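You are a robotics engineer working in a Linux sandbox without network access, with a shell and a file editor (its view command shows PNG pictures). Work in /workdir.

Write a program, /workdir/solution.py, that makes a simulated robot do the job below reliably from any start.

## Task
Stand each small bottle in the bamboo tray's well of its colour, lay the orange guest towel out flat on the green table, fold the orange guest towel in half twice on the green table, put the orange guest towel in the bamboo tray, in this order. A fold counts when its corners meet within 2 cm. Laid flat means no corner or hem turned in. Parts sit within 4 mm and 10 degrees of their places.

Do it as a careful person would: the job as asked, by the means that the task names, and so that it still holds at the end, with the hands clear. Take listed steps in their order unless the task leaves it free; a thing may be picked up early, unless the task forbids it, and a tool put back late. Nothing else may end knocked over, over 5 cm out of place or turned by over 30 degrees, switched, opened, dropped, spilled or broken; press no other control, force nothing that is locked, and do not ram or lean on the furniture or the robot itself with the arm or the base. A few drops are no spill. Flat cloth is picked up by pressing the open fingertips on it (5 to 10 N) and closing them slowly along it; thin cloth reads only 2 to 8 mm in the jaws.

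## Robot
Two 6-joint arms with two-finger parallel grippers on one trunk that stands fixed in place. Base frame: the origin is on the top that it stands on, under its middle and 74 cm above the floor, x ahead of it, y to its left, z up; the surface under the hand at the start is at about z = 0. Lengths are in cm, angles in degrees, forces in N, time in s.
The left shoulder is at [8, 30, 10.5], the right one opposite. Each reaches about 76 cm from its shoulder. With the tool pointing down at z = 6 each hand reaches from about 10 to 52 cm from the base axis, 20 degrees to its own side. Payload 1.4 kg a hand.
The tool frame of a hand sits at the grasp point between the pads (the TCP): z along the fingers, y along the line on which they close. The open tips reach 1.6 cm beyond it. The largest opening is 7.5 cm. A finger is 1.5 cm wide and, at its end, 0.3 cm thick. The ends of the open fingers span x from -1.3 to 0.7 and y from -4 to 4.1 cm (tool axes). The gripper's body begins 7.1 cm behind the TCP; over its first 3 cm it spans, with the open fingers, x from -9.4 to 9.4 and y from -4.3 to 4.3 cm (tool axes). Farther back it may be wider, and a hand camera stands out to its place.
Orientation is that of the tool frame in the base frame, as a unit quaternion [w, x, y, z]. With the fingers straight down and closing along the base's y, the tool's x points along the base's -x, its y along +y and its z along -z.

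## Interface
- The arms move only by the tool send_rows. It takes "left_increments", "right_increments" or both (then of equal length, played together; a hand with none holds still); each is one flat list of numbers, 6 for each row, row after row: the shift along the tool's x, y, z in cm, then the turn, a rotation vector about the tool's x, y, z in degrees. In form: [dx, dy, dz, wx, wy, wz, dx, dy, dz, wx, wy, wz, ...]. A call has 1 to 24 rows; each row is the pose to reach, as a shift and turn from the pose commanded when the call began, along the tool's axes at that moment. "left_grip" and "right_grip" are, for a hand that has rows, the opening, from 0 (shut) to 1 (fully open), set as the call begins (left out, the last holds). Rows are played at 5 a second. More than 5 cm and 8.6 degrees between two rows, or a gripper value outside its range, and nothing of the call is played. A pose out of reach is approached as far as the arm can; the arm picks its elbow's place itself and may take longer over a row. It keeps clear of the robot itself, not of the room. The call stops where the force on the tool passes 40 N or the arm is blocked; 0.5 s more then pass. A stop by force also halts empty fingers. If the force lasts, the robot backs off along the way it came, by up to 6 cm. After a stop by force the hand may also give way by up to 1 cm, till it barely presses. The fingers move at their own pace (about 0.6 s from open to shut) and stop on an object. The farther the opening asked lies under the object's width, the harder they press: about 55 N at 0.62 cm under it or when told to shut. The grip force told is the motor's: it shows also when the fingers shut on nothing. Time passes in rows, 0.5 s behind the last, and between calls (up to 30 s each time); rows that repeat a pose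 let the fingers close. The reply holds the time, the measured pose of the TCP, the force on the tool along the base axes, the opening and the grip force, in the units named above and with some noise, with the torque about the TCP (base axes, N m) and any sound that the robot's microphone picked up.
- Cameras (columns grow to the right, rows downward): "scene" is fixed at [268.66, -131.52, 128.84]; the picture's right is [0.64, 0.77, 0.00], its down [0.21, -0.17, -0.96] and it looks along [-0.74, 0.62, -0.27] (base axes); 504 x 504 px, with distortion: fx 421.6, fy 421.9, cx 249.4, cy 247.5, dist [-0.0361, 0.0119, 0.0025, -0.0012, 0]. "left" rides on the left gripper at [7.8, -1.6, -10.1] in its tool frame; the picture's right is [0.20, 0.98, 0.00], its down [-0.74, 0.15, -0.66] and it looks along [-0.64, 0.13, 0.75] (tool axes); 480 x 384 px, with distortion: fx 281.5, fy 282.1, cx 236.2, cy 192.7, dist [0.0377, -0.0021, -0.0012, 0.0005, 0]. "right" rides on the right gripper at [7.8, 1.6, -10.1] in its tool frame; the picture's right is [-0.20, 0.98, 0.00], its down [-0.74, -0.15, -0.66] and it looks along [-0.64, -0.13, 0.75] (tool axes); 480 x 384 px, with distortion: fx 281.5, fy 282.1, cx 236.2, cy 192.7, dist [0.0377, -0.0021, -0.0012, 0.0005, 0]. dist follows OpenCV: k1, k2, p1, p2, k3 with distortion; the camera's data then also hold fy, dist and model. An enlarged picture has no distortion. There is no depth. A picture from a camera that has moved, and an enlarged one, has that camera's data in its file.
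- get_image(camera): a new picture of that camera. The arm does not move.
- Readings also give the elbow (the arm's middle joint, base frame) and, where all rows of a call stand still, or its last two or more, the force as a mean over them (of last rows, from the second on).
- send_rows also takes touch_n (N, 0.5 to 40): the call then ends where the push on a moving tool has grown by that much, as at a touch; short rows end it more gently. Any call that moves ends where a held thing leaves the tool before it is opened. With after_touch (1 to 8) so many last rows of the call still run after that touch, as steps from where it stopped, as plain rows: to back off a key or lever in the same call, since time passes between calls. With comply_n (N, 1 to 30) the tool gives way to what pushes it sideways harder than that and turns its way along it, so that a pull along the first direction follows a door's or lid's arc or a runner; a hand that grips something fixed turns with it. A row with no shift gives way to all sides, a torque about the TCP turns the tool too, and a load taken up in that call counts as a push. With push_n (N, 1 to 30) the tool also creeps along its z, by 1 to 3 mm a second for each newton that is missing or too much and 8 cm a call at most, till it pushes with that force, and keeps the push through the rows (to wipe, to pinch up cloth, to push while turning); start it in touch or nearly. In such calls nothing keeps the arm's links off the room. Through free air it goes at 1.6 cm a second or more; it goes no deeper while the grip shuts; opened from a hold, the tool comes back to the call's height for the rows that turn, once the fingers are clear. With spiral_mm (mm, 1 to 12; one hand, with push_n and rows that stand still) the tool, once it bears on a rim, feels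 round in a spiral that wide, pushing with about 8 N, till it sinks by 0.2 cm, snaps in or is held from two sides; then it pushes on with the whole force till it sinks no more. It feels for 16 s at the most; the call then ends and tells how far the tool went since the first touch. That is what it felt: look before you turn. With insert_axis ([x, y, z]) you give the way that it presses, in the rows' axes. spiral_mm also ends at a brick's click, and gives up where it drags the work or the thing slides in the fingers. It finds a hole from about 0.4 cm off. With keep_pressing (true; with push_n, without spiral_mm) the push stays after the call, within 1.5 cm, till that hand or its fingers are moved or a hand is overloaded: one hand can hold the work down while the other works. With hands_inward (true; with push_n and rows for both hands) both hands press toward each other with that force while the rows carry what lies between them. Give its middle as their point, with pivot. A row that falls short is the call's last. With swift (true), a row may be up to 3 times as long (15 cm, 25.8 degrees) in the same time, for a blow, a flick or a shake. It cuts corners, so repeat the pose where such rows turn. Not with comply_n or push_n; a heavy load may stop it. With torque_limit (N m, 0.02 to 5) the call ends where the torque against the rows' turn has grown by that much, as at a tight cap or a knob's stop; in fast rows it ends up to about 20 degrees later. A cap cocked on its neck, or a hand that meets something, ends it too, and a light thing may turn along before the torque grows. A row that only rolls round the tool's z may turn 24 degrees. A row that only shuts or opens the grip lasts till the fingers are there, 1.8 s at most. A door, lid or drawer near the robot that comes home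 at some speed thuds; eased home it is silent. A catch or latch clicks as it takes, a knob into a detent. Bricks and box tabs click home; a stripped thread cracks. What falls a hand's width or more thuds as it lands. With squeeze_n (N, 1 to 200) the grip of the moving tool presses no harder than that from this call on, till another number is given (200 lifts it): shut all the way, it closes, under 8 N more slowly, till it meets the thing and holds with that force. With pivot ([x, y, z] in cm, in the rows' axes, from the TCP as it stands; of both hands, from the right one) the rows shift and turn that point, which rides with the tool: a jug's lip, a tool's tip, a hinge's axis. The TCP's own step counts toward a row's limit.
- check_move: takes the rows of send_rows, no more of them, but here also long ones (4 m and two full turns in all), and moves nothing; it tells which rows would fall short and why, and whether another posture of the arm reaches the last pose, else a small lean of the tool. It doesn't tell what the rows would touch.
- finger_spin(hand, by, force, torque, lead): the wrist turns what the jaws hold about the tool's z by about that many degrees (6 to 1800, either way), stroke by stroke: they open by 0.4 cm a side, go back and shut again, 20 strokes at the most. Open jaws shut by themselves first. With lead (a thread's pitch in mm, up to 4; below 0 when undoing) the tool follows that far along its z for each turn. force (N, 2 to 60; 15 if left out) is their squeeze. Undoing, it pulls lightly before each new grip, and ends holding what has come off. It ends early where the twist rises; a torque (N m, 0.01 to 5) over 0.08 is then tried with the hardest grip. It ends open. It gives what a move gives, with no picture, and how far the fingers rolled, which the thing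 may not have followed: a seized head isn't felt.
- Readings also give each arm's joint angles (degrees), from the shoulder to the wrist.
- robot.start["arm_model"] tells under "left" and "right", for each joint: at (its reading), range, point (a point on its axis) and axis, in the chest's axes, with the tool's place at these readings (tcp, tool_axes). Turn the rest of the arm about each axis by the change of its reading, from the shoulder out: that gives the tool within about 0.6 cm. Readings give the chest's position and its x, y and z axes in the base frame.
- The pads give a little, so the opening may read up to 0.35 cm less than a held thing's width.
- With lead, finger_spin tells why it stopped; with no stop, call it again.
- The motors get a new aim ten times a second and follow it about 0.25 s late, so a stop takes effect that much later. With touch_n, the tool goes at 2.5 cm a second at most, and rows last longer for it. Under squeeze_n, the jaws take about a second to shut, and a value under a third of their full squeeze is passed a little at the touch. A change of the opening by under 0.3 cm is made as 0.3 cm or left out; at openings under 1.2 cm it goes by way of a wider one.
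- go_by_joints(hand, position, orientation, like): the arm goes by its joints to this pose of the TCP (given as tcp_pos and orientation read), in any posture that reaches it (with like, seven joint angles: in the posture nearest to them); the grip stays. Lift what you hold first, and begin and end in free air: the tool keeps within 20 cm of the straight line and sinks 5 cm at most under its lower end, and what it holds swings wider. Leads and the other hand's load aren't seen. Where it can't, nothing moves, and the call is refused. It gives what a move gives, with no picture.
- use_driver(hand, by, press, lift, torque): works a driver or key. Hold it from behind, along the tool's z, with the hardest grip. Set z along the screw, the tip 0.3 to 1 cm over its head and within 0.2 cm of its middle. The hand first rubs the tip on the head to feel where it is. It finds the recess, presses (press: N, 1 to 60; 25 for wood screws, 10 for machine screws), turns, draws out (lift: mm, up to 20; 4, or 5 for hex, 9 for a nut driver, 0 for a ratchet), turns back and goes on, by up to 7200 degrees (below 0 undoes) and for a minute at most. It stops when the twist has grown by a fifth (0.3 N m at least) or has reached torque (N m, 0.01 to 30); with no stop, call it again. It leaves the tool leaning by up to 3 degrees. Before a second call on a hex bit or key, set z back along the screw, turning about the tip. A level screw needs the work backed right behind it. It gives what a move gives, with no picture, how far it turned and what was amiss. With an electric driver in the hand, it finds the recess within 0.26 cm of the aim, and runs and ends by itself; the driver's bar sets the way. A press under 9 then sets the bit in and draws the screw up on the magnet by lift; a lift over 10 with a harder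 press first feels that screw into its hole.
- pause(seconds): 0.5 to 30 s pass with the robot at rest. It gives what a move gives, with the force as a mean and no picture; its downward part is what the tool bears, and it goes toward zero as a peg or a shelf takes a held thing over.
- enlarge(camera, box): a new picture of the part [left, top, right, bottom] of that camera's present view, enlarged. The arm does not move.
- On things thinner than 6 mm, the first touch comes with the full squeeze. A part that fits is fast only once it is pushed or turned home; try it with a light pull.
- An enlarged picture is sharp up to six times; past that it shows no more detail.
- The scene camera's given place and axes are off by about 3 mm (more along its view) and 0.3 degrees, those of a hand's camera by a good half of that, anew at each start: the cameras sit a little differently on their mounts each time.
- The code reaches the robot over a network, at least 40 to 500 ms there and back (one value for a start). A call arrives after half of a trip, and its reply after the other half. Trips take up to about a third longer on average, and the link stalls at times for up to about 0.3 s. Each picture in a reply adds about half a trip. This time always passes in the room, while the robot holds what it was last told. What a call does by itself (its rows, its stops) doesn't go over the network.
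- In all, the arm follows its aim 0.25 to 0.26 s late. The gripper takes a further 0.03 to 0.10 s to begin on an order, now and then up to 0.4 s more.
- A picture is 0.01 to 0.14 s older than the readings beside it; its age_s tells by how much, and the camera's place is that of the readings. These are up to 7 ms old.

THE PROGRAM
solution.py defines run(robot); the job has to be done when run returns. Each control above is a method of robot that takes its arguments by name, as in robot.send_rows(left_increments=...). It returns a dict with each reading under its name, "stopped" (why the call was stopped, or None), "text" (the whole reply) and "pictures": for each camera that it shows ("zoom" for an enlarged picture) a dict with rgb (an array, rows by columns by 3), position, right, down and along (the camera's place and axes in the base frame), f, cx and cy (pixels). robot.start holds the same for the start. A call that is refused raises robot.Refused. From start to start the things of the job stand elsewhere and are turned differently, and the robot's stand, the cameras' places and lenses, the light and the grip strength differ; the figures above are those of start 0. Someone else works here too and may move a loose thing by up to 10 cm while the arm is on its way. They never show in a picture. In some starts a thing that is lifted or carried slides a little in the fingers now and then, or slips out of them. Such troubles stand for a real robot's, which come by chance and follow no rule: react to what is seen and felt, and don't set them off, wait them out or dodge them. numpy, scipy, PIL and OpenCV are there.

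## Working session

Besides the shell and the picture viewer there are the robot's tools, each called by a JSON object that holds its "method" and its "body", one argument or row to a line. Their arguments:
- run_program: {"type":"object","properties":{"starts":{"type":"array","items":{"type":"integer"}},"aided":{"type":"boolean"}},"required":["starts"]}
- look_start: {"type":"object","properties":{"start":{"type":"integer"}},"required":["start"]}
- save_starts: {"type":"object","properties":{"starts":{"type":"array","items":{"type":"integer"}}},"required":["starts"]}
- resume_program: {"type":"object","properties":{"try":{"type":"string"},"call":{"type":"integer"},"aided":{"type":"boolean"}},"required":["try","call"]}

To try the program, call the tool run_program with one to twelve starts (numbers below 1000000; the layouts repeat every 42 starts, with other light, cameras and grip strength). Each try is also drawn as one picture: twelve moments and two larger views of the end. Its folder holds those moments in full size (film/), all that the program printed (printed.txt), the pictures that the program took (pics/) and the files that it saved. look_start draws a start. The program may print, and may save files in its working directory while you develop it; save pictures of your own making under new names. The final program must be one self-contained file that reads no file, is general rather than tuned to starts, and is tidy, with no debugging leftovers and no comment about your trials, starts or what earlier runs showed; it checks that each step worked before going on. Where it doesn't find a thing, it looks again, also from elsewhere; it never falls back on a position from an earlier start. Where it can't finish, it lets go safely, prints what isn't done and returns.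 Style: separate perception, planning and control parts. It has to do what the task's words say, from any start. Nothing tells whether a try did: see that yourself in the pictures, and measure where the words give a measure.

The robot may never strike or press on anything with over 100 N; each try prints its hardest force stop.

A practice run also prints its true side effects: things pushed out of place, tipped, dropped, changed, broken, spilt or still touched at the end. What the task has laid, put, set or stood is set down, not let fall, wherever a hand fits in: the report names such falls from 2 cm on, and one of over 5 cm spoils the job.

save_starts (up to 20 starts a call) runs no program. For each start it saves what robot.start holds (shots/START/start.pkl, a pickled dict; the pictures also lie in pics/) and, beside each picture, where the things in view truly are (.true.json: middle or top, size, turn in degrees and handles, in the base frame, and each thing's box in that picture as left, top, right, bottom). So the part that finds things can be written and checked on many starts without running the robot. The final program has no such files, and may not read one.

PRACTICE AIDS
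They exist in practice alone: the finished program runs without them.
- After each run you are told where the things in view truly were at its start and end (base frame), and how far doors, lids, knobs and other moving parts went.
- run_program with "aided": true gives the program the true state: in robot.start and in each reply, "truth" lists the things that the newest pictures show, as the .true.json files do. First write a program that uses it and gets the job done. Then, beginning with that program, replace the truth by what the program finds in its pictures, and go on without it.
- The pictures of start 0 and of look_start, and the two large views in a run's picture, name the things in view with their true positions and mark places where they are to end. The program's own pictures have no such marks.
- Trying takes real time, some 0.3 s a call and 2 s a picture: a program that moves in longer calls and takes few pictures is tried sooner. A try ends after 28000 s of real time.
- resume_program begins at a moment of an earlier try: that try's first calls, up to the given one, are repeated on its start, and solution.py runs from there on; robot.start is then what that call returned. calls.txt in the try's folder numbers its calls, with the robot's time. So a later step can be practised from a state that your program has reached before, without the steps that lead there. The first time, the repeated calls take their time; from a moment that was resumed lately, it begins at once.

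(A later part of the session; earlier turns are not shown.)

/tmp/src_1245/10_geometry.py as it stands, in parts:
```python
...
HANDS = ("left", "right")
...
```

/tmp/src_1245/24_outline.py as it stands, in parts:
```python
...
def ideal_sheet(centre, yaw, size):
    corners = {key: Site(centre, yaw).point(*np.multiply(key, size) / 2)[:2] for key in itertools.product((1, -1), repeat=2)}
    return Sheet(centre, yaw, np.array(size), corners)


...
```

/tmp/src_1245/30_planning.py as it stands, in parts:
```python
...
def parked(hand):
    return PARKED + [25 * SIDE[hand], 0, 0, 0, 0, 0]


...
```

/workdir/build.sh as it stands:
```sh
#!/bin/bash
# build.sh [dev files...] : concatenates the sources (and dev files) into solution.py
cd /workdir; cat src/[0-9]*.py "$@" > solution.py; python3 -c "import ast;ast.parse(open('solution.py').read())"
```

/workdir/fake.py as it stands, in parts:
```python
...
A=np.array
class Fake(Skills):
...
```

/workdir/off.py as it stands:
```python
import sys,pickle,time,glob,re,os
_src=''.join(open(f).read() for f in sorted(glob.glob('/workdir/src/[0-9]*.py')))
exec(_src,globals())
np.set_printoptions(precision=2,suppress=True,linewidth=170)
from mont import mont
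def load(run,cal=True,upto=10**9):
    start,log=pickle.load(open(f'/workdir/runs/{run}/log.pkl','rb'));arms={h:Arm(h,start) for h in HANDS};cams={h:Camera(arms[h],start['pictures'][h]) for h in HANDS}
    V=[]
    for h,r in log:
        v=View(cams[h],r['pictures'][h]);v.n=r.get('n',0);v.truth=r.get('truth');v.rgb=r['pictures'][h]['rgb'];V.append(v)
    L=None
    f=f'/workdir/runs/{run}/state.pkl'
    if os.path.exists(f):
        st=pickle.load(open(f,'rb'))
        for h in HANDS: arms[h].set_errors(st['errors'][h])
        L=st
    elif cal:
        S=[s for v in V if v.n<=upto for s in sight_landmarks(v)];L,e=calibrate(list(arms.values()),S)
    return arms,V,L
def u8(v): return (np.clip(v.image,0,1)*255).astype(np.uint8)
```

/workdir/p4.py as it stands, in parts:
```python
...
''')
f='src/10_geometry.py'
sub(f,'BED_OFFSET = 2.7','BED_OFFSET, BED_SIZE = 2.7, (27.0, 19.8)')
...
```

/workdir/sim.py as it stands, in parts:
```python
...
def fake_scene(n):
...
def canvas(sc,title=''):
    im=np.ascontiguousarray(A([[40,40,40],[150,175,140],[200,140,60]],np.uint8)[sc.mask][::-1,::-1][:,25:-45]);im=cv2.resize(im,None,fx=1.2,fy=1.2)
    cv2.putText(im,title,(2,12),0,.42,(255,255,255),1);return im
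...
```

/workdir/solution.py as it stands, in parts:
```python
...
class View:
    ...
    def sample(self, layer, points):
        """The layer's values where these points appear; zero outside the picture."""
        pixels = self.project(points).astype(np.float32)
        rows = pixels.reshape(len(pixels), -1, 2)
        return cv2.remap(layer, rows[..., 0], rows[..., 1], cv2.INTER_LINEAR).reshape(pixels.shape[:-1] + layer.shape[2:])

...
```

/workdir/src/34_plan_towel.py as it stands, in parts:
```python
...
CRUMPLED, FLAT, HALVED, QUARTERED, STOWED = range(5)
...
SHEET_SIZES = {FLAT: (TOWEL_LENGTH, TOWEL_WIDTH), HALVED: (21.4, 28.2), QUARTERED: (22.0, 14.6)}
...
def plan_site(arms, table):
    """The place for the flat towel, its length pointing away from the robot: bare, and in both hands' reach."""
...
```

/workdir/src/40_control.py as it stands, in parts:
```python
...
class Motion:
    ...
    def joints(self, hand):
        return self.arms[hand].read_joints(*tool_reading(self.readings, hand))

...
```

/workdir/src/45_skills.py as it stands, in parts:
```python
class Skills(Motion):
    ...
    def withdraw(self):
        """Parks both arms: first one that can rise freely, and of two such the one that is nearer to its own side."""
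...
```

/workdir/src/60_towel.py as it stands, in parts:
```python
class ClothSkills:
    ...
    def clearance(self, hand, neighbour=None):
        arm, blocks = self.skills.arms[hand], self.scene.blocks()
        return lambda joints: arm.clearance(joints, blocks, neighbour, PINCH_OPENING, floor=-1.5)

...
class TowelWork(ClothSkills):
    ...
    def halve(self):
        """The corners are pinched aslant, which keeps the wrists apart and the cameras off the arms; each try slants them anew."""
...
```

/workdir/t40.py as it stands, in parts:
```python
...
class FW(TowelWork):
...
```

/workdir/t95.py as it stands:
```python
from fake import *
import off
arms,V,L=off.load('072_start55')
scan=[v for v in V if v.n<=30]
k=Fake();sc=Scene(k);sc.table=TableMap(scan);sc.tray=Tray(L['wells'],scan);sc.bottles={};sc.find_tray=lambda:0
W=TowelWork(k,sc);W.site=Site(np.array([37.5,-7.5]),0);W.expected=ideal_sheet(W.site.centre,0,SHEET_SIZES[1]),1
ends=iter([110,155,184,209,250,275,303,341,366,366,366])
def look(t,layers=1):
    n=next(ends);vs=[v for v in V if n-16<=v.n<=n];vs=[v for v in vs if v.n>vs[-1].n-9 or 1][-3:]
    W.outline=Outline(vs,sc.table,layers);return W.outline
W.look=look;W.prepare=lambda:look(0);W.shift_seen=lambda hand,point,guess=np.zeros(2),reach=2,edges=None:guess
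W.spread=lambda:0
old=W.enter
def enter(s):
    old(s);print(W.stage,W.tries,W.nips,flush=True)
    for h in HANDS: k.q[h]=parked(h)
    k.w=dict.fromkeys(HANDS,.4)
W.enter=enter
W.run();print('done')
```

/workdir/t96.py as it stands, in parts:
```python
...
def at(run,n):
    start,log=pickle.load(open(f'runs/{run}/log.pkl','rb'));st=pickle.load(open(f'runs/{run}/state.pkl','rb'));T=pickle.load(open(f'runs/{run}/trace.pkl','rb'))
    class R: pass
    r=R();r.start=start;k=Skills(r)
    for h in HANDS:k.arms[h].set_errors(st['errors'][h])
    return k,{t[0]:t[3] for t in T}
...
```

```bash
cd /workdir; export OMP_NUM_THREADS=1; (python3 t40.py 'range(1,42,2)' > /tmp/new_b.txt 2>&1 &); cat > t98.py <<'E'
from sim import *
from t96 import at,parts
exec(open('t40.py').read().split('for n in eval')[0].split('from sim import *')[1])
k0,T=at('073_start116',0)
for n in (824,825,826,827):
    k0.readings=T[n];k=Fake()
    for h in HANDS: k.q[h]=k0.joints(h);k.w[h]=7.5
    t=time.time()
    try: k.withdraw();print(n,'ok',[list(p) for p in k.log],round(time.time()-t,1))
    except Setback as e: print(n,'FAIL',e,[list(p) for p in k.log],round(time.time()-t,1))
k,sc=fake_scene(39);W=FW(k,sc);W.site=plan_site(k.arms.values(),sc.table);W.im=canvas(sc,'')
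for c,y in (((38,15),3),((37,15),4),((37.5,13.5),0)):
  for tr in range(3):
    W.note=f'{c} {tr}';W.S=ideal_sheet(A(c,float),y,SHEET_SIZES[FLAT]);W.tries=tr
    for h in HANDS: k.q[h]=parked(h)
    k.w=dict.fromkeys(HANDS,.4);k.log=[]
    try: W.halve()
    except Setback as e: W.note+=' FAIL '+str(e)
    print(W.note,[round(float(W.clearance('left')(p['left']).min()),1) for p in k.log if 'left' in p])
E
python3 t98.py; python3 t95.py 2>&1 | tail -15; sleep 45; cat /tmp/new_b.txt
```

```text
824 ok [['right'], ['right'], ['left'], ['left'], ['right']] 2.3
825 ok [['right'], ['left'], ['left'], ['right']] 2.0
826 ok [['right'], ['left'], ['left'], ['right']] 2.6
827 ok [['right'], ['left'], ['left'], ['right']] 2.7
(38, 15) 0 [l48/12 r123/3 >117/10 63/4] [1.4, 1.0, 2.4, 2.4, 2.4, 1.6, 0.8, 2.8, 2.8, 2.8, 2.7, 2.7]
(38, 15) 1 [l63/12 r123/3 >114/4 62/4] [0.7, 0.1, 1.1, 1.1, 1.1, 0.8, 0.8, 2.8, 2.9, 2.9, 2.8, 2.8]
(38, 15) 2 [l33/12 r123/3 >121/17 64/4] [2.1, 1.9, 1.7, 1.7, 1.7, 1.7, 0.8, 2.6, 2.6, 2.6, 2.7, 2.7]
(37, 15) 0 [l34/12 r124/3 >122/18 65/5] [0.9, 0.8, 1.6, 1.6, 1.6, 1.4, 0.8, 2.6, 2.6, 2.6, 2.7, 2.7]
(37, 15) 1 [l49/12 r124/3 >118/10 64/5] [0.3, -0.3, 1.2, 1.2, 1.2, 0.4, 0.4, 2.8, 2.8, 2.8, 2.7, 2.7]
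(37, 15) 2 [l34/12 r4/3 >120/14 -90/32] [0.9, 0.8, 1.6, 1.6, 1.6, 1.4, 1.3, 2.7, 2.7, 2.7, 2.7, 2.7]
(37.5, 13.5) 0 [l45/12 r120/3 >114/10 59/5] [1.7, 1.3, 2.4, 2.4, 2.4, 1.9, 1.5, 2.8, 2.8, 2.8, 2.7, 2.7]
(37.5, 13.5) 1 [l60/12 r120/3 >111/4 59/5] [0.9, 0.4, 1.4, 1.4, 1.4, 1.1, 1.1, 2.8, 2.9, 2.9, 2.8, 2.8]
(37.5, 13.5) 2 [l30/12 r120/3 >118/17 60/5] [2.4, 2.0, 1.8, 1.8, 1.8, 1.8, 2.0, 2.6, 2.6, 2.6, 2.7, 2.7]
1 0 0
2 0 0
2 1 0
3 0 0
3 1 1
3 2 1
4 0 0
4 1 1
done
1 [36.5 -2.5] 0 [l-120/9 r120/5 >-60/4 59/0] [39. -2.] 0 [l-89/12 >-73/0] [35. -3.] 25 [l25/9 r27/29 >22/25 17/10] [38. -9.] 25 [l25/22 >14/0] [40. 29.] 12 12s
3 [34.5  0. ] 0 [l-120/5 r120/9 >-60/4 59/1] [40.  0.] 0 [l-90/8 >-69/0] [33.  1.] 30 [l29/12 r31/22 >29/16 24/11] [36. -5.] 30 [l30/22 >-2/0] [45. 35.] -5 13s
5 [35.5  1.5] 0 [l-120/3 r120/12 >-59/2 60/2] [40.  2.] 0 [l-90/8 >-70/0] [32.  3.] 31 [l31/12 r33/22 >33/13 28/11] [35. -3.] 31 [l31/22 >10/0] [35. 35.] 7 7s
7 [38. -7.] 0 [l-120/5 r120/5 >-59/5 59/0] [37. -7.] 0 [l-90/8 >-78/0] [34. -9.] 24 [l-156/8 r26/25 >-161/24 16/20] [ 37. -15.] 24 [l24/22 >-7/0] [41. 22.] -10 8s
9 [34.5  0. ] 0 [l-120/5 r120/9 >-60/4 59/1] [40.  0.] 0 [l-90/8 >-69/0] [33.  1.] 30 [l29/12 r31/22 >29/16 24/11] [36. -5.] 30 [l30/22 >0/0] [34. 35.] -3 13s
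11 [38.  8.] 0 [l-120/5 r120/5 >-59/0 59/4] [38.  8.] 0 [l-90/8 >-66/0] [32.  6.] 36 [l35/15 r37/15 >35/11 32/10] [36.  0.] 36 [l36/22 >20/0] [39. 44.] 18 9s
13 [38. -7.] 0 [l-120/12 r120/5 >-59/5 59/0] [37. -7.] 0 [l-90/8 >-75/0] [31. -6.] 24 [l-156/8 r25/18 >-157/21 24/16] [ 34. -13.] 24 [l24/22 >-14/0] [41. 24.] -18 11s
15 [34.5  0. ] 0 [l-120/5 r120/9 >-60/4 59/1] [40.  0.] 0 [l-90/8 >-69/0] [33.  1.] 30 [l29/12 r31/22 >29/16 24/11] [36. -5.] 30 [l30/22 >-13/0] [37. 33.] -17 12s
17 [34.5  0. ] 0 [l-120/5 r120/9 >-60/4 59/1] [40.  0.] 0 [l-90/9 >-72/0] [35. -0.] 28 [l28/8 r30/33 >27/22 20/10] [38. -7.] 28 [l28/22 >3/0] [42. 31.] 1 13s
19 [34.5  0. ] 0 [l-120/5 r120/12 >-59/4 59/1] [40.  0.] 0 [l-90/8 >-72/0] [35. -0.] 28 [l27/9 r30/29 >27/23 20/10] [38. -7.] 28 [l28/22 >9/0] [33. 31.] 6 11s
```

```bash
cd /workdir; ./build.sh; python3 - <<'E'
import ast,re,collections
s=open('solution.py').read();t=ast.parse(s)
words=collections.Counter(re.findall(r'[A-Za-z_]\w*',s))
names=set()
for n in ast.walk(t):
    if isinstance(n,(ast.FunctionDef,ast.ClassDef)): names.add(n.name)
    if isinstance(n,ast.Name) and isinstance(n.ctx,ast.Store): names.add(n.id)
    if isinstance(n,ast.Attribute) and isinstance(n.ctx,ast.Store): names.add(n.attr)
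    if isinstance(n,ast.alias): names.add(n.asname or n.name)
print('once:',[n for n in names if words[n]==1])
import builtins
defined=names|set(dir(builtins))|{a.arg for n in ast.walk(t) if isinstance(n,ast.arguments) for a in n.args+n.kwonlyargs+[x for x in (n.vararg,n.kwarg) if x]}|{n.name for n in ast.walk(t) if isinstance(n,ast.ExceptHandler)}
print('undefined:',{n.id for n in ast.walk(t) if isinstance(n,ast.Name) and n.id not in defined})
print(len(s.splitlines()),max(map(len,s.splitlines())))
E
grep -n "print(\|open(\|truth\|#" solution.py | grep -v "=====" | head -40; cat /tmp/new_b.txt | tail -11; python3 -c "
import random
r=random.Random(1226);L=r.sample(range(42),10);print([l+42*r.randrange(4,200) for l in L],L)"; free -m
```

```text
once: ['WELL_PITCH']
undefined: set()
2603 153
45:# Geometry: rotations, the arms' kinematics and clearances
355:# Perception: pictures, bottles, wells and the calibration from them
920:# Planning: where to look from and how to get there
1500:# Control: paths played as rows, touching, gripping
1702:# The job
1716:            print(f"Trying again: {setback}.")
2113:                print(f"Trying again: {setback}.")
2308:                print(f"Trying again: {setback}.")
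2601:            print(f"Giving up: {setback}. Not done: " + "; ".join(name for name, _, _ in steps[index:]) + ".")
2603:    print("Done: the bottles stand in their wells and the folded towel lies in the tray.")
7 [38. -7.] 0 [l-120/5 r120/5 >-59/5 59/0] [37. -7.] 0 [l-90/8 >-78/0] [34. -9.] 24 [l-156/8 r26/25 >-161/24 16/20] [ 37. -15.] 24 [l24/22 >-7/0] [41. 22.] -10 8s
9 [34.5  0. ] 0 [l-120/5 r120/9 >-60/4 59/1] [40.  0.] 0 [l-90/8 >-69/0] [33.  1.] 30 [l29/12 r31/22 >29/16 24/11] [36. -5.] 30 [l30/22 >0/0] [34. 35.] -3 13s
11 [38.  8.] 0 [l-120/5 r120/5 >-59/0 59/4] [38.  8.] 0 [l-90/8 >-66/0] [32.  6.] 36 [l35/15 r37/15 >35/11 32/10] [36.  0.] 36 [l36/22 >20/0] [39. 44.] 18 9s
13 [38. -7.] 0 [l-120/12 r120/5 >-59/5 59/0] [37. -7.] 0 [l-90/8 >-75/0] [31. -6.] 24 [l-156/8 r25/18 >-157/21 24/16] [ 34. -13.] 24 [l24/22 >-14/0] [41. 24.] -18 11s
15 [34.5  0. ] 0 [l-120/5 r120/9 >-60/4 59/1] [40.  0.] 0 [l-90/8 >-69/0] [33.  1.] 30 [l29/12 r31/22 >29/16 24/11] [36. -5.] 30 [l30/22 >-13/0] [37. 33.] -17 12s
17 [34.5  0. ] 0 [l-120/5 r120/9 >-60/4 59/1] [40.  0.] 0 [l-90/9 >-72/0] [35. -0.] 28 [l28/8 r30/33 >27/22 20/10] [38. -7.] 28 [l28/22 >3/0] [42. 31.] 1 13s
19 [34.5  0. ] 0 [l-120/5 r120/12 >-59/4 59/1] [40.  0.] 0 [l-90/8 >-72/0] [35. -0.] 28 [l27/9 r30/29 >27/23 20/10] [38. -7.] 28 [l28/22 >9/0] [33. 31.] 6 11s
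21 [34.5  0. ] 0 [l-120/5 r120/9 >-60/4 59/1] [40.  0.] 0 [l-90/9 >-66/0] [35. -2.] 36 [l-144/8 r38/25 >-145/18 35/15] [39. -8.] 36 [l36/22 >7/0] [46. 30.] 5 12s
23 [32.  0.] 0 [l-120/3 r120/12 >-59/3 59/0] [40.  0.] 0 [l-90/8 >-72/0] [32.  1.] 30 [l29/12 r31/22 >30/15 24/11] [36. -5.] 30 [l30/22 >-3/0] [37. 32.] -7 9s
25 [34.5  0. ] 0 [l-120/5 r120/9 >-60/4 59/1] [40.  0.] 0 [l-90/8 >-69/0] [33.  1.] 30 [l29/9 r31/22 >30/16 24/11] [36. -5.] 30 [l30/22 >-12/0] [38. 32.] -16 7s
27 [34.5  0. ] 0 [l-120/5 r120/9 >-60/4 59/1] [40.  0.] 0 [l-90/8 >-69/0] [33.  1.] 30 [l29/15 r30/15 >30/16 24/11] [36. -5.] 30 [l30/22 >-6/0] [38. 39.] -9 7s
[5909, 7363, 1992, 3567, 5739, 2972, 7097, 7254, 246, 8164] [29, 13, 18, 39, 27, 32, 41, 30, 36, 16]
               total        used        free      shared  buff/cache   available
Mem:            3984         492        3038          13         709        3492
Swap:              0           0           0
```

```bash
cd /workdir; cat exp/common.py exp/e35.py; cat exp/tw.py | head -80
```

```text
# ---------------- dev helpers
import time,pickle,os,sys
np.set_printoptions(precision=2,suppress=True,linewidth=170)
class Dev:
    def __init__(s,robot,m=None):
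        s.r=robot;s.t0=time.time();s.truth=robot.start.get('truth')
        if 'left' not in robot.start.get('pictures',{}) or 'right' not in robot.start.get('pictures',{}):
            P={}
            for h in HANDS: r=robot.get_image(camera=h);P[h]=r['pictures'][h]
            robot.start=dict(robot.pause(seconds=0.5));robot.start['pictures']=P
        s.m=m or Motion(robot)
    def say(s,tag,*hands):
        l=s.m.readings
        for h in hands or HANDS:
            p,R=s.m.pose(h);print(f"{tag} {h[0]} t={l['clock']:.0f} p={p} z={R[:,2]} F={s.m.force(h)} w={l[h+'_width']} g={l[h+'_grip_force']} {l['stopped'] or ''}",flush=True)
    def zoom(s,c=(33,0,8),half=36):
        k=s.sc=getattr(s,'sc',None) or s.r.start['pictures'].get('scene') or s.r.get_image(camera='scene')['pictures']['scene']
        X=np.array([k['right'],k['down'],k['along']])@(np.array(c)-k['position']);u=X[:2]/X[2]*k['f']+[k['cx'],k['cy']];r=half/X[2]*k['f']
        r=s.r.enlarge(camera='scene',box=[int(v) for v in np.clip([u[0]-r,u[1]-r,u[0]+r,u[1]+r],0,503)])
        if r.get('truth'): s.truth=r['truth']
    def pic(s,h):
        r=s.r.get_image(camera=h)
        if r.get('truth'): s.truth=r['truth']
        return r['pictures'][h]
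    def towel(s,tag='',**kw):
        s.zoom(**kw)
        for o in s.truth or []:
            if 'towel' in o['name']:
                C=np.array(o['own_corners']);print(tag,'TOWEL',o['own_corners'],'top',o['top_z'],'open',o['lies_open'],'edges',norm(C-np.roll(C,-1,0)),flush=True);return C
    def goq(s,goals):
        s.m.follow({h:np.linspace(s.m.joints(h),q,40) for h,q in goals.items()})
    def pinch(s,T,opening=3.5,push=7,look=False,above=4):
        """T: hand -> (xy, axes)"""
        m=s.m
        m.glide({h:[(at_height(p,2+above),R)] for h,(p,R) in T.items()},grips={h:opening for h in T})
        m.shift({h:-UP*(above-1.5) for h in T});s.say('near',*T)
        m.hold_still(T,10,push_n=push);s.say('push',*T)
        if look:[s.pic(h) for h in T]
        m.set_jaws({h:0 for h in T},6,push_n=push);s.say('shut',*T)
REST=np.array([0,-5,95,85,0,0.])
class Tap:
    def __init__(s,r): s.r=r;s.log=[];s.start=r.start;s.Refused=r.Refused;s.n=0;s.truth=None;s.trace=[]
    def __getattr__(s,n):
        f=getattr(s.r,n)
        def g(**k):
            r=f(**k);s.n+=1
            if r.get('truth'): s.truth=r['truth']
            if n=='get_image' and k['camera']!='scene': s.log.append((k['camera'],{'pictures':r['pictures'],'truth':r.get('truth'),'n':s.n}))
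            if 'clock' in r: s.trace.append((s.n,n,k,{a:b for a,b in r.items() if a not in('pictures','truth','text')}))
            if r.get('stopped') and 'sank and' not in r['stopped']: print('STOPPED',s.n,r['stopped'][:90])
            return r
        return g
    def save(s): pickle.dump((dict(s.start),s.log),open('log.pkl','wb'));pickle.dump(s.trace,open('trace.pkl','wb'))

def save_state(k,sc,name='state.pkl'):
    pickle.dump(dict(errors={h:k.arms[h].errors for h in HANDS},wells=sc.tray.wells,along=sc.tray.along,bottles={c:(b.foot,b.axis) for c,b in sc.bottles.items()}),open(name,'wb'))
def restore(robot,run):
    """Skills and Scene of an earlier run, for a resumed program"""
    start,log=pickle.load(open(f'/workdir/runs/{run}/log.pkl','rb'));st=pickle.load(open(f'/workdir/runs/{run}/state.pkl','rb'))
    now=robot.pause(seconds=0.5);robot.start=start;k=Skills(robot);k.readings=now
    for h in HANDS:k.arms[h].set_errors(st['errors'][h])
    sc=Scene(k);scan=[View(k.cameras[h],r['pictures'][h]) for h,r in log[:10]]
    sc.table=TableMap(scan);sc.tray=Tray(st['wells'],scan);sc.tray.__init__(st['wells'],scan);sc.bottles={c:Bottle(*b) for c,b in st['bottles'].items()}
    save_state(k,sc);return k,sc
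def guarded(f):
    def run(robot):
        import traceback
        robot=Tap(robot)
        try: f(robot)
        except Exception as e: print('FAILED',robot.n,repr(e),[f'{t.name}:{t.lineno}' for t in traceback.extract_tb(e.__traceback__)][1:])
        finally: robot.save()
    return run
TOWEL_MOVES=19
@guarded
def run(robot):
    k=Skills(robot);sc=Scene(k);d=Dev(robot,k);B=BottleWork(k,sc);W=TowelWork(k,sc)
    persist(sc.survey,3);save_state(k,sc)
    B.run();print('bottles done',robot.n,k.readings['clock'],flush=True);save_state(k,sc)
    trace_gap();trace_spread(robot,W,d);W.run();B.run();print('DONE',robot.n,k.readings['clock'],'MB',peak(),flush=True)
    if k.readings['clock']<1480:
        print('UNSTOW TEST');W.stage,W.tries,W.nips=QUARTERED,2,0;W.stow();W.stage=HALVED;W.enter(W.review());W.prepare=lambda:0;W.run();print('DONE2')

import glob
A=np.array
CALS=pickle.load(open('/workdir/cals.pkl','rb'));CAL={n:v[0] for n,v in CALS.items()}
def boot(robot,n=None):
    """Skills, Scene, Dev with a calibration saved earlier for the same start"""
    if n is None: n=which(robot)
    k,sc=restore(robot,CAL[n]);d=Dev(robot,k);d.n=n
    return k,sc,d
def over(k,h,c,dist=(38,55),spread=(22,15)):
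    T=at_height(A(c)[:2]+np.mgrid[-1:2,-1:2].reshape(2,-1).T*spread,0)
    J,shown,f=k.viewpoints(h,T,dist,55)
    return k.view_from(h,J[(shown.sum(1)+f.min(1)*2-joint_distance(J,k.joints(h))/300).argmax()])
def grab(k,d,T,opening=3.5,push=7,look=False):
    """T: hand -> (xy, yaw)"""
    P={}
    for h,(p,yaw) in T.items():
        arm=k.arms[h];q=arm.reach(at_height(p,3.0),tool_axes(yaw));R=arm.pose(q)[1]
        if k.pose(h)[0][2]>9 and norm(k.pose(h)[0][:2]-p[:2])>8: k.travel(h,arm.reach(at_height(p,HOVER),R),opening)
        P[h]=(p,R)
    d.pinch(P,opening,push,look,above=5)
def draw(o,name,marks=(),site=None):
    c=o.border.mean(0);g=plane_grid(c,32,.125,.3)[::-1,::-1]
    best=max(o.views,key=lambda v:v.sample(v.mask('towel'),at_height(FINE_CELLS[o.mask][::50],.3)).sum())
    im=np.ascontiguousarray((np.clip(best.sample(best.image,g),0,1)*255).astype(np.uint8))
    px=lambda p:np.round(np.stack([(c[1]+32-A(p)[...,1])*8,(c[0]+32-A(p)[...,0])*8],-1)).astype(np.int32)
    for p in px(o.border[::3]):
        if 0<=p.min() and p.max()<513: im[p[1],p[0]]=(0,0,255)
    for q in o.corners[:8]:
        cv2.circle(im,tuple(px(q.tip).tolist()),4,(255,255,255),1);cv2.putText(im,f'{q.doubt:.1f} {q.runs[0]:.0f}/{q.runs[1]:.0f}',tuple((px(q.tip)+[5,-4]).tolist()),0,.4,(255,255,255),1)
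    for i,p in enumerate(marks): cv2.putText(im,str(i),tuple((px(p)+[-4,4]).tolist()),0,.45,(0,0,0),2)
    if site: cv2.polylines(im,[px(site.point(A([22,22,-22,-22]),A([14.5,-14.5,-14.5,14.5])))],True,(0,255,255),1)
    os.makedirs('pics',exist_ok=True);cv2.imwrite(f'pics/o_{name}.png',im[...,::-1])
def corners(robot):
    for o in robot.truth or []:
        if 'towel' in o['name']: return A(o['own_corners']),o
    return np.zeros((4,3)),dict(lies_open=0,top_z=0)
def show(robot,W,tag):
    C,o=corners(robot);draw(W.outline,f'{robot.n:03d}_{tag}',C,W.site)
    print(tag,'n',robot.n,'C',C.tolist(),'open',o['lies_open'],'top',o['top_z'],'area',round(W.outline.area),flush=True);return C
SITES={17:(A([36.,0]),0),14:(A([36,-5.]),0),3:(A([36.,0]),0),8:(A([36.,-1]),0),1:(A([36.,-2]),3),26:(A([35.,-4]),0),32:(A([39.,-18]),-3),39:(A([35.,15]),0)}
def wboot(robot,n=None):
    k,sc,d=boot(robot,n);W=TowelWork(k,sc);sc.bottles.update({c+'2':Bottle(at_height(w,TRAY_FLOOR),UP) for c,w in sc.tray.wells.items()});sc.bottles.update({o['name']:Bottle(at_height(o['centre'],.4),UP) for o in d.truth or [] if 'bottle' in o['name']});W.site=Site(*SITES.get(d.n,SITES[17]));return k,sc,d,W
def nearest(o,p): return min(o.corners,key=lambda c:norm(c.tip-A(p)[:2]))
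def both(d): [d.pic(h) for h in HANDS]

def sheet_line(W,yaw=None):
    S=W.outline.sheet(W.site.yaw if yaw is None else yaw);print('  sheet',S.centre,round(S.yaw,1),S.size,[(c.tip.round(1).tolist(),round(float(c.doubt),1)) for c in S.corners.values()],'rag',round(S.raggedness,1),flush=True);return S
def trace_work(W,d,zoom=True,pics=False,cy=None):
    """prints after takes, carries and releases"""
    k=W.skills
    def wrapm(name,after):
        f=getattr(W,name)
        def g(*a,**kw):
            r=None
            try: r=f(*a,**kw);return r
            finally: after(r)
        setattr(W,name,g)
    def st(tag): print(' ',tag,d.r.n,*(f"{h[0]} {W.tips(h).round(1)} w{k.width(h)}" for h in W.held),flush=True)
    def tw(tag):
        if zoom: d.towel('   '+tag,c=(34,W.site.centre[1] if cy is None else cy,6),half=24)
    def shut(r):
        st('shut')
        if pics:[d.pic(h) for h in W.held]
    wrapm('shut',shut);wrapm('shift_seen',lambda r:print('  shift',r));wrapm('tension',lambda r:print('  T',round(W.span(),1),np.round(r,1),end=''))
    if zoom: wrapm('carry',lambda r:(st('carry'),tw('')))
    wrapm('let_go',lambda r:tw('open'))

def hook(W,name,after,before=None):
    f=getattr(W,name)
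    def g(*a,**kw):
        if before: before(*a,**kw)
        r=f(*a,**kw);after(r);return r
    setattr(W,name,g)
def trace_spread(robot,W,d,verbose=False):
    k=W.skills;st={'C':np.zeros((4,3)),'stage':0}
    def looked(o):
        C,t=corners(robot);st['C']=C;st['open']=t['lies_open'];draw(W.outline,f'{robot.n:03d}',C,W.site)
    def reviewed(stage):
        C=st['C'];o=W.outline;S=W.sheet();was=st['stage']
```

```bash
cd /workdir; grep -n "WELL_PITCH" src/*.py; python3 - <<'E'
import re
s=open('src/10_geometry.py').read()
l=[x for x in s.splitlines() if 'WELL_PITCH' in x][0]
names,vals=l.split(' = ',1)
import ast
N=[n.strip() for n in names.split(',')];t=ast.parse(vals,mode='eval').body
V=[ast.get_source_segment(vals,e) for e in t.elts]
i=N.index('WELL_PITCH');del N[i],V[i]
s=s.replace(l,', '.join(N)+' = '+', '.join(V));open('src/10_geometry.py','w').write(s);print(', '.join(N)+' = '+', '.join(V))
E
./build.sh; cp solution.py /tmp/sol_A.py; pgrep -af t40; python3 -c "import solution;print(solution.TOWEL_MOVES)"
```

```text
src/10_geometry.py:31:WELL_RADIUS, RING_RADIUS, WELL_PITCH, WELL_ROW_OFFSET = 1.52, 2.0, 4.1, 14.0
WELL_RADIUS, RING_RADIUS, WELL_ROW_OFFSET = 1.52, 2.0, 14.0
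30
```

```bash
cd /workdir; sleep 40; tail -7 /tmp/new_b.txt; pgrep -af t40
```

```text
29 [38.  12.5] 0 [l60/12 r120/3 >110/4 59/5] [35. 12.] 0 [l-90/8 >-66/0] [30.  9.] 39 [l39/12 r41/22 >40/7 38/15] [35.  3.] 39 [l39/22 >4/0] [34. 53.] 2 9s
31 [34.5  0. ] 0 [l-120/5 r120/9 >-60/4 59/1] [40.  0.] 0 [l-90/9 >-66/0] [35. -2.] 36 [l-144/8 r38/25 >-145/18 35/15] [39. -8.] 36 [l36/22 >2/0] [44. 30.] 0 11s
33 [37.5 -7. ] 0 [l-120/5 r-60/3 >-59/4 -107/6] [36. -7.] 0 [l-90/8 >-75/0] [33. -9.] 26 [l-154/8 r28/25 >-159/23 23/20] [ 36. -15.] 26 [l26/22 >-3/0] [34. 22.] -7 8s
35 [33.   0.5] 0 [l-120/3 r120/12 >-59/2 59/0] [40.  0.] 0 [l-90/8 >-68/0] [31.  2.] 33 [l32/15 r34/15 >37/11 29/10] [34. -4.] 33 [l33/22 >8/0] [39. 39.] 6 13s
37 [37.5  7. ] 0 [l60/3 r120/3 >103/7 59/4] [38.  7.] 0 [l-90/8 >-69/0] [30.  8.] 31 [l31/8 r34/37 >31/10 30/9] [33.  2.] 31 [l31/22 >8/0] [35. 56.] 6 9s
39 [38. 14.] 0 [l60/12 r120/3 >112/3 59/5] [34. 14.] 0 [l-90/8 >-78/7] [29. 14.] 28 [l30/33 r30/37 >29/10 27/8] [32.  7.] 28 [l28/22 >-10/0] [27. 58.] -12 9s
41 [37.   5.5] 0 [l-120/3 r120/12 >-59/0 60/3] [39.  6.] 0 [l-90/8 >-66/0] [32.  5.] 34 [l33/15 r35/15 >34/11 30/10] [36. -1.] 34 [l34/22 >20/0] [32. 51.] 18 8s
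```

{"method": "run_program", "body": {
  "starts": [5909,7363,1992,3567,5739,2972,7097,7254,246,8164],
  "aided": false
}}

```text
start 5909: the program ran to its end; ended at 2076 s after 1043 calls; force stops 0; side effects: none; picture: runs/074_start5909/film.png
truly, at the start (base frame, cm): bamboo tray middle [31.7, 53.0, 1.3], turned 92.0 degrees; small hand cream bottle middle [28.4, -7.5, 4.3], turned 78.0 degrees; small bath foam bottle middle [36.2, -15.5, 4.3], turned 78.0 degrees; small shower gel bottle middle [34.4, -8.8, 4.3], turned 78.0 degrees; small pillow mist bottle middle [30.2, -14.2, 4.3], turned 78.0 degrees; orange guest towel middle [35.5, 17.6, 2.0], its own corners [[32.7, 8.7, 0.3], [40.3, 20.7, 0.3], [44.2, 25.9, 2.8], [27.4, 10.0, 0.3]], 27% lying open; green table top [23.0, 20.0, 0.0], turned 90.0 degrees; bamboo tray top [34.4, 53.1, 0.6], turned 92.0 degrees; small grey tray middle [30.8, -11.2, 0.7], turned 78.0 degrees
truly, at the end (base frame, cm): bamboo tray middle [31.6, 53.0, 1.3], turned 92.0 degrees; small hand cream bottle middle [18.1, 44.4, 4.5], turned -132.0 degrees; small bath foam bottle middle [18.0, 48.5, 4.5], turned 128.0 degrees; small shower gel bottle middle [17.8, 52.5, 4.5], turned 118.0 degrees; small sun lotion bottle middle [17.6, 56.6, 4.5], turned 108.0 degrees; small pillow mist bottle middle [17.5, 60.8, 4.5], turned -91.0 degrees; orange guest towel middle [35.9, 53.2, 1.9], its own corners [[46.6, 49.1, 2.6], [46.2, 47.4, 2.1], [46.1, 46.7, 1.6], [45.6, 47.0, 0.9]], 26% lying open; green table top [23.0, 20.0, 0.0], turned 90.0 degrees; bamboo tray top [34.3, 53.1, 0.6], turned 92.0 degrees; small grey tray middle [30.8, -11.2, 0.7], turned 78.0 degrees
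Trying again: a hand with the towel was stopped on its way.
Done: the bottles stand in their wells and the folded towel lies in the tray.

start 7363: the program ran to its end; ended at 1339 s after 679 calls; force stops 0; side effects: none; picture: runs/074_start7363/film.png
truly, at the start (base frame, cm): bamboo tray middle [38.1, 24.5, 1.3], turned 72.0 degrees; small hand cream bottle middle [39.1, -36.8, 4.3], turned 109.0 degrees; small bath foam bottle middle [50.0, -39.6, 4.3], turned 109.0 degrees; small shower gel bottle middle [45.0, -34.7, 4.3], turned 109.0 degrees; small sun lotion bottle middle [38.3, -43.7, 4.3], turned 109.0 degrees; small pillow mist bottle middle [44.1, -41.6, 4.3], turned 109.0 degrees; orange guest towel middle [40.5, -7.4, 2.0], its own corners [[37.7, -16.3, 0.3], [45.3, -4.3, 0.3], [49.2, 0.9, 2.8], [32.4, -15.0, 0.3]], 27% lying open; green table top [28.0, -5.0, 0.0], turned 90.0 degrees; bamboo tray top [40.7, 23.7, 0.6], turned 72.0 degrees; small grey tray middle [43.1, -38.7, 0.7], turned 109.0 degrees
truly, at the end (base frame, cm): bamboo tray middle [38.1, 24.5, 1.3], turned 72.0 degrees; small hand cream bottle middle [22.5, 21.0, 4.5], turned 179.0 degrees; small bath foam bottle middle [23.7, 24.9, 4.5], turned 174.0 degrees; small shower gel bottle middle [25.0, 28.7, 4.5], turned 99.0 degrees; small sun lotion bottle middle [26.3, 32.6, 4.5], turned 180.0 degrees; small pillow mist bottle middle [27.6, 36.6, 4.5], turned -146.0 degrees; orange guest towel middle [41.7, 23.1, 1.8], its own corners [[48.4, 13.7, 0.9], [48.1, 12.9, 1.4], [48.6, 12.2, 2.1], [49.4, 13.4, 2.8]], 27% lying open; green table top [28.0, -5.0, 0.0], turned 90.0 degrees; bamboo tray top [40.7, 23.7, 0.6], turned 72.0 degrees; small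 grey tray middle [43.1, -38.7, 0.7], turned 109.0 degrees
Done: the bottles stand in their wells and the folded towel lies in the tray.

start 1992: the program ran to its end; ended at 1201 s after 582 calls; force stops 0; side effects: none; picture: runs/074_start1992/film.png
truly, at the start (base frame, cm): bamboo tray middle [35.7, 32.1, 1.3], turned 103.0 degrees; small hand cream bottle middle [38.5, -33.3, 4.3], turned 115.0 degrees; small bath foam bottle middle [49.6, -34.9, 4.3], turned 115.0 degrees; small shower gel bottle middle [44.1, -30.6, 4.3], turned 115.0 degrees; small sun lotion bottle middle [38.3, -40.2, 4.3], turned 115.0 degrees; small pillow mist bottle middle [43.9, -37.6, 4.3], turned 115.0 degrees; orange guest towel middle [40.5, -7.4, 2.0], its own corners [[37.7, -16.3, 0.3], [45.3, -4.3, 0.3], [49.2, 0.9, 2.8], [32.4, -15.0, 0.3]], 27% lying open; green table top [28.0, -5.0, 0.0], turned 90.0 degrees; bamboo tray top [38.3, 32.7, 0.6], turned 103.0 degrees; small grey tray middle [42.6, -34.7, 0.7], turned 115.0 degrees; sugar lumps carton middle [25.4, 33.9, -25.0], turned 90.0 degrees; butter shortbread carton middle [17.8, 33.9, -25.0], turned 90.0 degrees
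truly, at the end (base frame, cm): bamboo tray middle [35.7, 32.2, 1.3], turned 103.0 degrees; small hand cream bottle middle [24.1, 21.2, 4.5], turned -164.0 degrees; small bath foam bottle middle [23.2, 25.1, 4.5], turned -149.0 degrees; small shower gel bottle middle [22.3, 29.2, 4.5], turned -125.0 degrees; small sun lotion bottle middle [21.4, 33.2, 4.5], turned -134.0 degrees; small pillow mist bottle middle [20.4, 37.1, 4.5], turned -111.0 degrees; orange guest towel middle [38.5, 33.1, 1.8], its own corners [[49.1, 28.1, 0.9], [49.3, 27.0, 1.4], [49.5, 26.7, 1.9], [49.2, 28.3, 2.8]], 26% lying open; green table top [28.0, -5.0, 0.0], turned 90.0 degrees; bamboo tray top [38.3, 32.7, 0.6], turned 103.0 degrees; small grey tray middle [42.6, -34.7, 0.7], turned 115.0 degrees; sugar lumps carton middle [25.4, 33.9, -25.0], turned 90.0 degrees; butter shortbread carton middle [17.8, 33.9, -25.0], turned 90.0 degrees
Done: the bottles stand in their wells and the folded towel lies in the tray.

start 3567: the program ran to its end; ended at 1483 s after 755 calls; force stops 0; side effects: none; picture: runs/074_start3567/film.png
truly, at the start (base frame, cm): bamboo tray middle [24.2, 58.1, 1.3], turned 78.0 degrees; small hand cream bottle middle [28.0, -8.3, 4.3], turned 107.0 degrees; small bath foam bottle middle [38.7, -11.5, 4.3], turned 107.0 degrees; small shower gel bottle middle [33.9, -6.5, 4.3], turned 107.0 degrees; small sun lotion bottle middle [26.8, -15.1, 4.3], turned 107.0 degrees; small pillow mist bottle middle [32.7, -13.3, 4.3], turned 107.0 degrees; orange guest towel middle [35.5, 17.6, 2.0], its own corners [[32.7, 8.7, 0.3], [40.3, 20.7, 0.3], [44.2, 25.9, 2.8], [27.4, 10.0, 0.3]], 27% lying open; green table top [23.0, 20.0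, 0.0], turned 90.0 degrees; bamboo tray top [26.8, 57.5, 0.6], turned 78.0 degrees; small grey tray middle [31.8, -10.3, 0.7], turned 107.0 degrees
truly, at the end (base frame, cm): bamboo tray middle [24.2, 58.1, 1.3], turned 78.0 degrees; small hand cream bottle middle [8.9, 52.9, 4.5], turned 68.0 degrees; small bath foam bottle middle [9.7, 56.9, 4.5], turned -73.0 degrees; small shower gel bottle middle [10.6, 60.8, 4.5], turned -132.0 degrees; small sun lotion bottle middle [11.4, 64.9, 4.5], turned -118.0 degrees; small pillow mist bottle middle [12.3, 69.0, 4.5], turned -63.0 degrees; orange guest towel middle [27.2, 57.2, 1.8], its own corners [[35.3, 48.5, 0.9], [35.0, 47.6, 1.4], [34.9, 47.4, 1.9], [34.8, 48.4, 2.7]], 26% lying open; green table top [23.0, 20.0, 0.0], turned 90.0 degrees; bamboo tray top [26.8, 57.5, 0.6], turned 78.0 degrees; small grey tray middle [31.8, -10.3, 0.7], turned 107.0 degrees
Trying again: the purple bottle is not where it was.
Trying again: the towel is not to be seen.
Trying again: the towel is not to be seen.
Done: the bottles stand in their wells and the folded towel lies in the tray.

start 5739: the program ran to its end; ended at 1570 s after 785 calls; force stops 0; side effects: none; picture: runs/074_start5739/film.png
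truly, at the start (base frame, cm): bamboo tray middle [34.9, 39.5, 1.3], turned 81.0 degrees; small hand cream bottle middle [35.7, -29.8, 4.3], turned 85.0 degrees; small bath foam bottle middle [44.4, -36.8, 4.3], turned 85.0 degrees; small shower gel bottle middle [41.9, -30.3, 4.3], turned 85.0 degrees; small sun lotion bottle middle [32.1, -35.7, 4.3], turned 85.0 degrees; small pillow mist bottle middle [38.3, -36.2, 4.3], turned 85.0 degrees; orange guest towel middle [40.5, -2.4, 2.0], its own corners [[37.7, -11.3, 0.3], [45.3, 0.7, 0.3], [49.2, 5.9, 2.8], [32.4, -10.0, 0.3]], 27% lying open; green table top [28.0, 0.0, 0.0], turned 90.0 degrees; bamboo tray top [37.5, 39.1, 0.6], turned 81.0 degrees; small grey tray middle [38.5, -33.1, 0.7], turned 85.0 degrees
truly, at the end (base frame, cm): bamboo tray middle [34.9, 39.5, 1.3], turned 81.0 degrees; small hand cream bottle middle [19.9, 33.7, 4.5], turned 141.0 degrees; small bath foam bottle middle [20.6, 37.7, 4.5], turned 155.0 degrees; small shower gel bottle middle [21.3, 41.7, 4.5], turned 105.0 degrees; small sun lotion bottle middle [22.0, 45.6, 4.5], turned -50.0 degrees; small pillow mist bottle middle [22.6, 49.8, 4.5], turned 138.0 degrees; orange guest towel middle [38.9, 37.9, 1.9], its own corners [[46.8, 29.9, 0.9], [46.7, 28.8, 1.3], [47.4, 28.4, 1.8], [48.4, 29.8, 2.6]], 27% lying open; green table top [28.0, 0.0, 0.0], turned 90.0 degrees; bamboo tray top [37.6, 39.0, 0.6], turned 81.0 degrees; small grey tray middle [38.5, -33.1, 0.7], turned 85.0 degrees
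Trying again: the purple bottle is not where it was.
Trying again: the purple bottle had to be turned first.
Done: the bottles stand in their wells and the folded towel lies in the tray.

start 2972: the program ran to its end; ended at 1259 s after 651 calls; force stops 0; side effects: none; picture: runs/074_start2972/film.png
truly, at the start (base frame, cm): bamboo tray middle [28.9, 11.1, 1.3], turned 83.0 degrees; small hand cream bottle middle [41.3, -43.8, 4.3], turned 66.0 degrees; small bath foam bottle middle [47.2, -53.2, 4.3], turned 66.0 degrees; small shower gel bottle middle [46.9, -46.3, 4.3], turned 66.0 degrees; small sun lotion bottle middle [35.9, -48.1, 4.3], turned 66.0 degrees; small pillow mist bottle middle [41.5, -50.7, 4.3], turned 66.0 degrees; orange guest towel middle [40.5, -17.4, 2.0], its own corners [[37.7, -26.3, 0.3], [45.3, -14.3, 0.3], [49.2, -9.1, 2.8], [32.4, -25.0, 0.3]], 27% lying open; green table top [28.0, -15.0, 0.0], turned 90.0 degrees; bamboo tray top [31.6, 10.7, 0.6], turned 83.0 degrees; small grey tray middle [42.8, -47.9, 0.7], turned 66.0 degrees
truly, at the end (base frame, cm): bamboo tray middle [28.9, 11.1, 1.3], turned 83.0 degrees; small hand cream bottle middle [14.0, 4.7, 4.5], turned 156.0 degrees; small bath foam bottle middle [14.6, 8.9, 4.5], turned 76.0 degrees; small shower gel bottle middle [15.2, 13.0, 4.5], turned 126.0 degrees; small sun lotion bottle middle [15.6, 17.1, 4.5], turned -144.0 degrees; small pillow mist bottle middle [16.2, 21.0, 4.5], turned -169.0 degrees; orange guest towel middle [33.1, 10.1, 1.9], its own corners [[42.7, 3.0, 2.6], [42.0, 1.3, 1.9], [42.3, 2.6, 1.4], [42.1, 2.8, 0.9]], 26% lying open; green table top [28.0, -15.0, 0.0], turned 90.0 degrees; bamboo tray top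 [31.5, 10.8, 0.6], turned 83.0 degrees; small grey tray middle [42.8, -47.9, 0.7], turned 66.0 degrees
Done: the bottles stand in their wells and the folded towel lies in the tray.

start 7097: the program ran to its end; ended at 1406 s after 691 calls; force stops 0; side effects: none; picture: runs/074_start7097/film.png
truly, at the start (base frame, cm): bamboo tray middle [29.5, 50.2, 1.3], turned 108.0 degrees; small hand cream bottle middle [35.7, -18.1, 4.3], turned 104.0 degrees; small bath foam bottle middle [46.2, -22.0, 4.3], turned 104.0 degrees; small shower gel bottle middle [41.8, -16.7, 4.3], turned 104.0 degrees; small sun lotion bottle middle [34.2, -24.9, 4.3], turned 104.0 degrees; small pillow mist bottle middle [40.2, -23.4, 4.3], turned 104.0 degrees; orange guest towel middle [40.5, 12.6, 2.0], its own corners [[37.7, 3.7, 0.3], [45.3, 15.7, 0.3], [49.2, 20.9, 2.8], [32.4, 5.0, 0.3]], 27% lying open; green table top [28.0, 15.0, 0.0], turned 90.0 degrees; bamboo tray top [32.1, 51.0, 0.6], turned 108.0 degrees; small grey tray middle [39.5, -20.4, 0.7], turned 104.0 degrees
truly, at the end (base frame, cm): bamboo tray middle [29.5, 50.2, 1.3], turned 108.0 degrees; small hand cream bottle middle [18.9, 38.2, 4.5], turned 180.0 degrees; small bath foam bottle middle [17.6, 42.1, 4.5], turned -171.0 degrees; small shower gel bottle middle [16.5, 46.0, 4.5], turned 147.0 degrees; small sun lotion bottle middle [15.1, 49.9, 4.5], turned -131.0 degrees; small pillow mist bottle middle [13.9, 53.8, 4.5], turned -81.0 degrees; orange guest towel middle [33.3, 50.5, 1.8], its own corners [[45.1, 48.7, 2.5], [44.7, 46.4, 2.0], [44.5, 46.9, 1.4], [44.6, 47.3, 0.9]], 27% lying open; green table top [28.0, 15.0, 0.0], turned 90.0 degrees; bamboo tray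 top [32.1, 51.0, 0.6], turned 108.0 degrees; small grey tray middle [39.5, -20.4, 0.7], turned 104.0 degrees
Done: the bottles stand in their wells and the folded towel lies in the tray.

start 7254: the program ran to its end; ended at 1272 s after 638 calls; force stops 0; side effects: none; picture: runs/074_start7254/film.png
truly, at the start (base frame, cm): bamboo tray middle [38.0, 32.4, 1.3], turned 92.0 degrees; small hand cream bottle middle [30.8, -37.2, 4.3], turned 103.0 degrees; small shower gel bottle middle [36.8, -35.8, 4.3], turned 103.0 degrees; small sun lotion bottle middle [29.2, -43.9, 4.3], turned 103.0 degrees; orange guest towel middle [35.5, -7.4, 2.0], its own corners [[32.7, -16.3, 0.3], [40.3, -4.3, 0.3], [44.2, 0.9, 2.8], [27.4, -15.0, 0.3]], 27% lying open; green table top [23.0, -5.0, 0.0], turned 90.0 degrees; bamboo tray top [40.7, 32.4, 0.6], turned 92.0 degrees; small grey tray middle [34.5, -39.5, 0.7], turned 103.0 degrees; sugar lumps carton middle [20.4, 33.9, -25.0], turned 90.0 degrees
truly, at the end (base frame, cm): bamboo tray middle [38.0, 32.4, 1.3], turned 92.0 degrees; small hand cream bottle middle [24.5, 23.8, 4.5], turned -162.0 degrees; small bath foam bottle middle [24.2, 27.9, 4.5], turned -167.0 degrees; small shower gel bottle middle [24.3, 32.0, 4.5], turned -142.0 degrees; small sun lotion bottle middle [24.0, 36.0, 4.5], turned -156.0 degrees; small pillow mist bottle middle [23.8, 40.0, 4.5], turned -137.0 degrees; orange guest towel middle [41.3, 33.0, 1.9], its own corners [[50.9, 26.4, 0.9], [50.6, 25.1, 0.9], [51.0, 24.6, 1.7], [50.2, 25.6, 2.6]], 26% lying open; green table top [23.0, -5.0, 0.0], turned 90.0 degrees; small grey tray middle [34.5, -39.5, 0.7], turned 103.0 degrees; sugar lumps carton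 middle [20.4, 33.9, -25.0], turned 90.0 degrees
Trying again: the pinch did not take the towel.
Done: the bottles stand in their wells and the folded towel lies in the tray.

start 246: the program ran to its end; ended at 1147 s after 573 calls; force stops 0; side effects: none; picture: runs/074_start246/film.png
truly, at the start (base frame, cm): bamboo tray middle [38.6, 23.0, 1.3], turned 81.0 degrees; small hand cream bottle middle [42.9, -42.8, 4.3], turned 56.0 degrees; small bath foam bottle middle [47.1, -53.1, 4.3], turned 56.0 degrees; small shower gel bottle middle [48.0, -46.2, 4.3], turned 56.0 degrees; small sun lotion bottle middle [36.8, -46.2, 4.3], turned 56.0 degrees; small pillow mist bottle middle [42.0, -49.6, 4.3], turned 56.0 degrees; orange guest towel middle [40.5, -17.4, 2.0], its own corners [[37.7, -26.3, 0.3], [45.3, -14.3, 0.3], [49.2, -9.1, 2.8], [32.4, -25.0, 0.3]], 27% lying open; green table top [28.0, -15.0, 0.0], turned 90.0 degrees; bamboo tray top [41.2, 22.6, 0.6], turned 81.0 degrees; small grey tray middle [43.7, -47.1, 0.7], turned 56.0 degrees
truly, at the end (base frame, cm): bamboo tray middle [38.6, 23.1, 1.3], turned 81.0 degrees; small hand cream bottle middle [23.6, 17.3, 4.5], turned 136.0 degrees; small bath foam bottle middle [24.2, 21.3, 4.5], turned -127.0 degrees; small shower gel bottle middle [24.9, 25.4, 4.5], turned 101.0 degrees; small sun lotion bottle middle [25.6, 29.5, 4.5], turned -173.0 degrees; small pillow mist bottle middle [26.2, 33.4, 4.5], turned -149.0 degrees; orange guest towel middle [42.7, 23.6, 1.9], its own corners [[52.7, 16.7, 0.9], [52.2, 16.6, 1.5], [51.5, 14.8, 1.3], [52.3, 16.3, 2.5]], 26% lying open; green table top [28.0, -15.0, 0.0], turned 90.0 degrees; bamboo tray top [41.2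, 22.6, 0.6], turned 81.0 degrees; small grey tray middle [43.7, -47.1, 0.7], turned 56.0 degrees
Done: the bottles stand in their wells and the folded towel lies in the tray.

start 8164: the program ran to its end; ended at 2508 s after 1279 calls; force stops 0; side effects: none; picture: runs/074_start8164/film.png
truly, at the start (base frame, cm): bamboo tray middle [31.3, 42.9, 1.3], turned 76.0 degrees; small hand cream bottle middle [36.0, -14.3, 4.3], turned 61.0 degrees; small bath foam bottle middle [41.1, -24.3, 4.3], turned 61.0 degrees; small shower gel bottle middle [41.4, -17.3, 4.3], turned 61.0 degrees; small sun lotion bottle middle [30.3, -18.2, 4.3], turned 61.0 degrees; small pillow mist bottle middle [35.7, -21.2, 4.3], turned 61.0 degrees; orange guest towel middle [40.5, 12.6, 2.0], its own corners [[37.7, 3.7, 0.3], [45.3, 15.7, 0.3], [49.2, 20.9, 2.8], [32.4, 5.0, 0.3]], 27% lying open; bamboo tray top [33.9, 42.2, 0.6], turned 76.0 degrees; small grey tray middle [37.2, -18.5, 0.7], turned 61.0 degrees; apricot jam pot middle [25.4, 38.1, -28.2], turned 90.0 degrees; rosehip tea tin middle [25.4, 46.0, -26.6], turned 90.0 degrees
truly, at the end (base frame, cm): bamboo tray middle [31.5, 42.7, 1.3], turned 77.0 degrees; small hand cream bottle middle [16.2, 38.0, 4.5], turned 85.0 degrees; small bath foam bottle middle [17.1, 41.9, 4.5], turned 106.0 degrees; small shower gel bottle middle [18.0, 45.9, 4.5], turned 96.0 degrees; small sun lotion bottle middle [19.0, 49.8, 4.5], turned 91.0 degrees; small pillow mist bottle middle [19.9, 53.9, 4.5], turned -104.0 degrees; orange guest towel middle [35.6, 41.0, 1.8], its own corners [[44.6, 33.2, 1.4], [44.8, 33.8, 0.9], [45.3, 34.6, 2.7], [44.9, 32.8, 1.8]], 27% lying open; green table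 top [28.0, 15.0, 0.0], turned 90.0 degrees; small grey tray middle [37.2, -18.5, 0.7], turned 61.0 degrees
Trying again: the pinch did not take the towel.
Done: the bottles stand in their wells and the folded towel lies in the tray.
```

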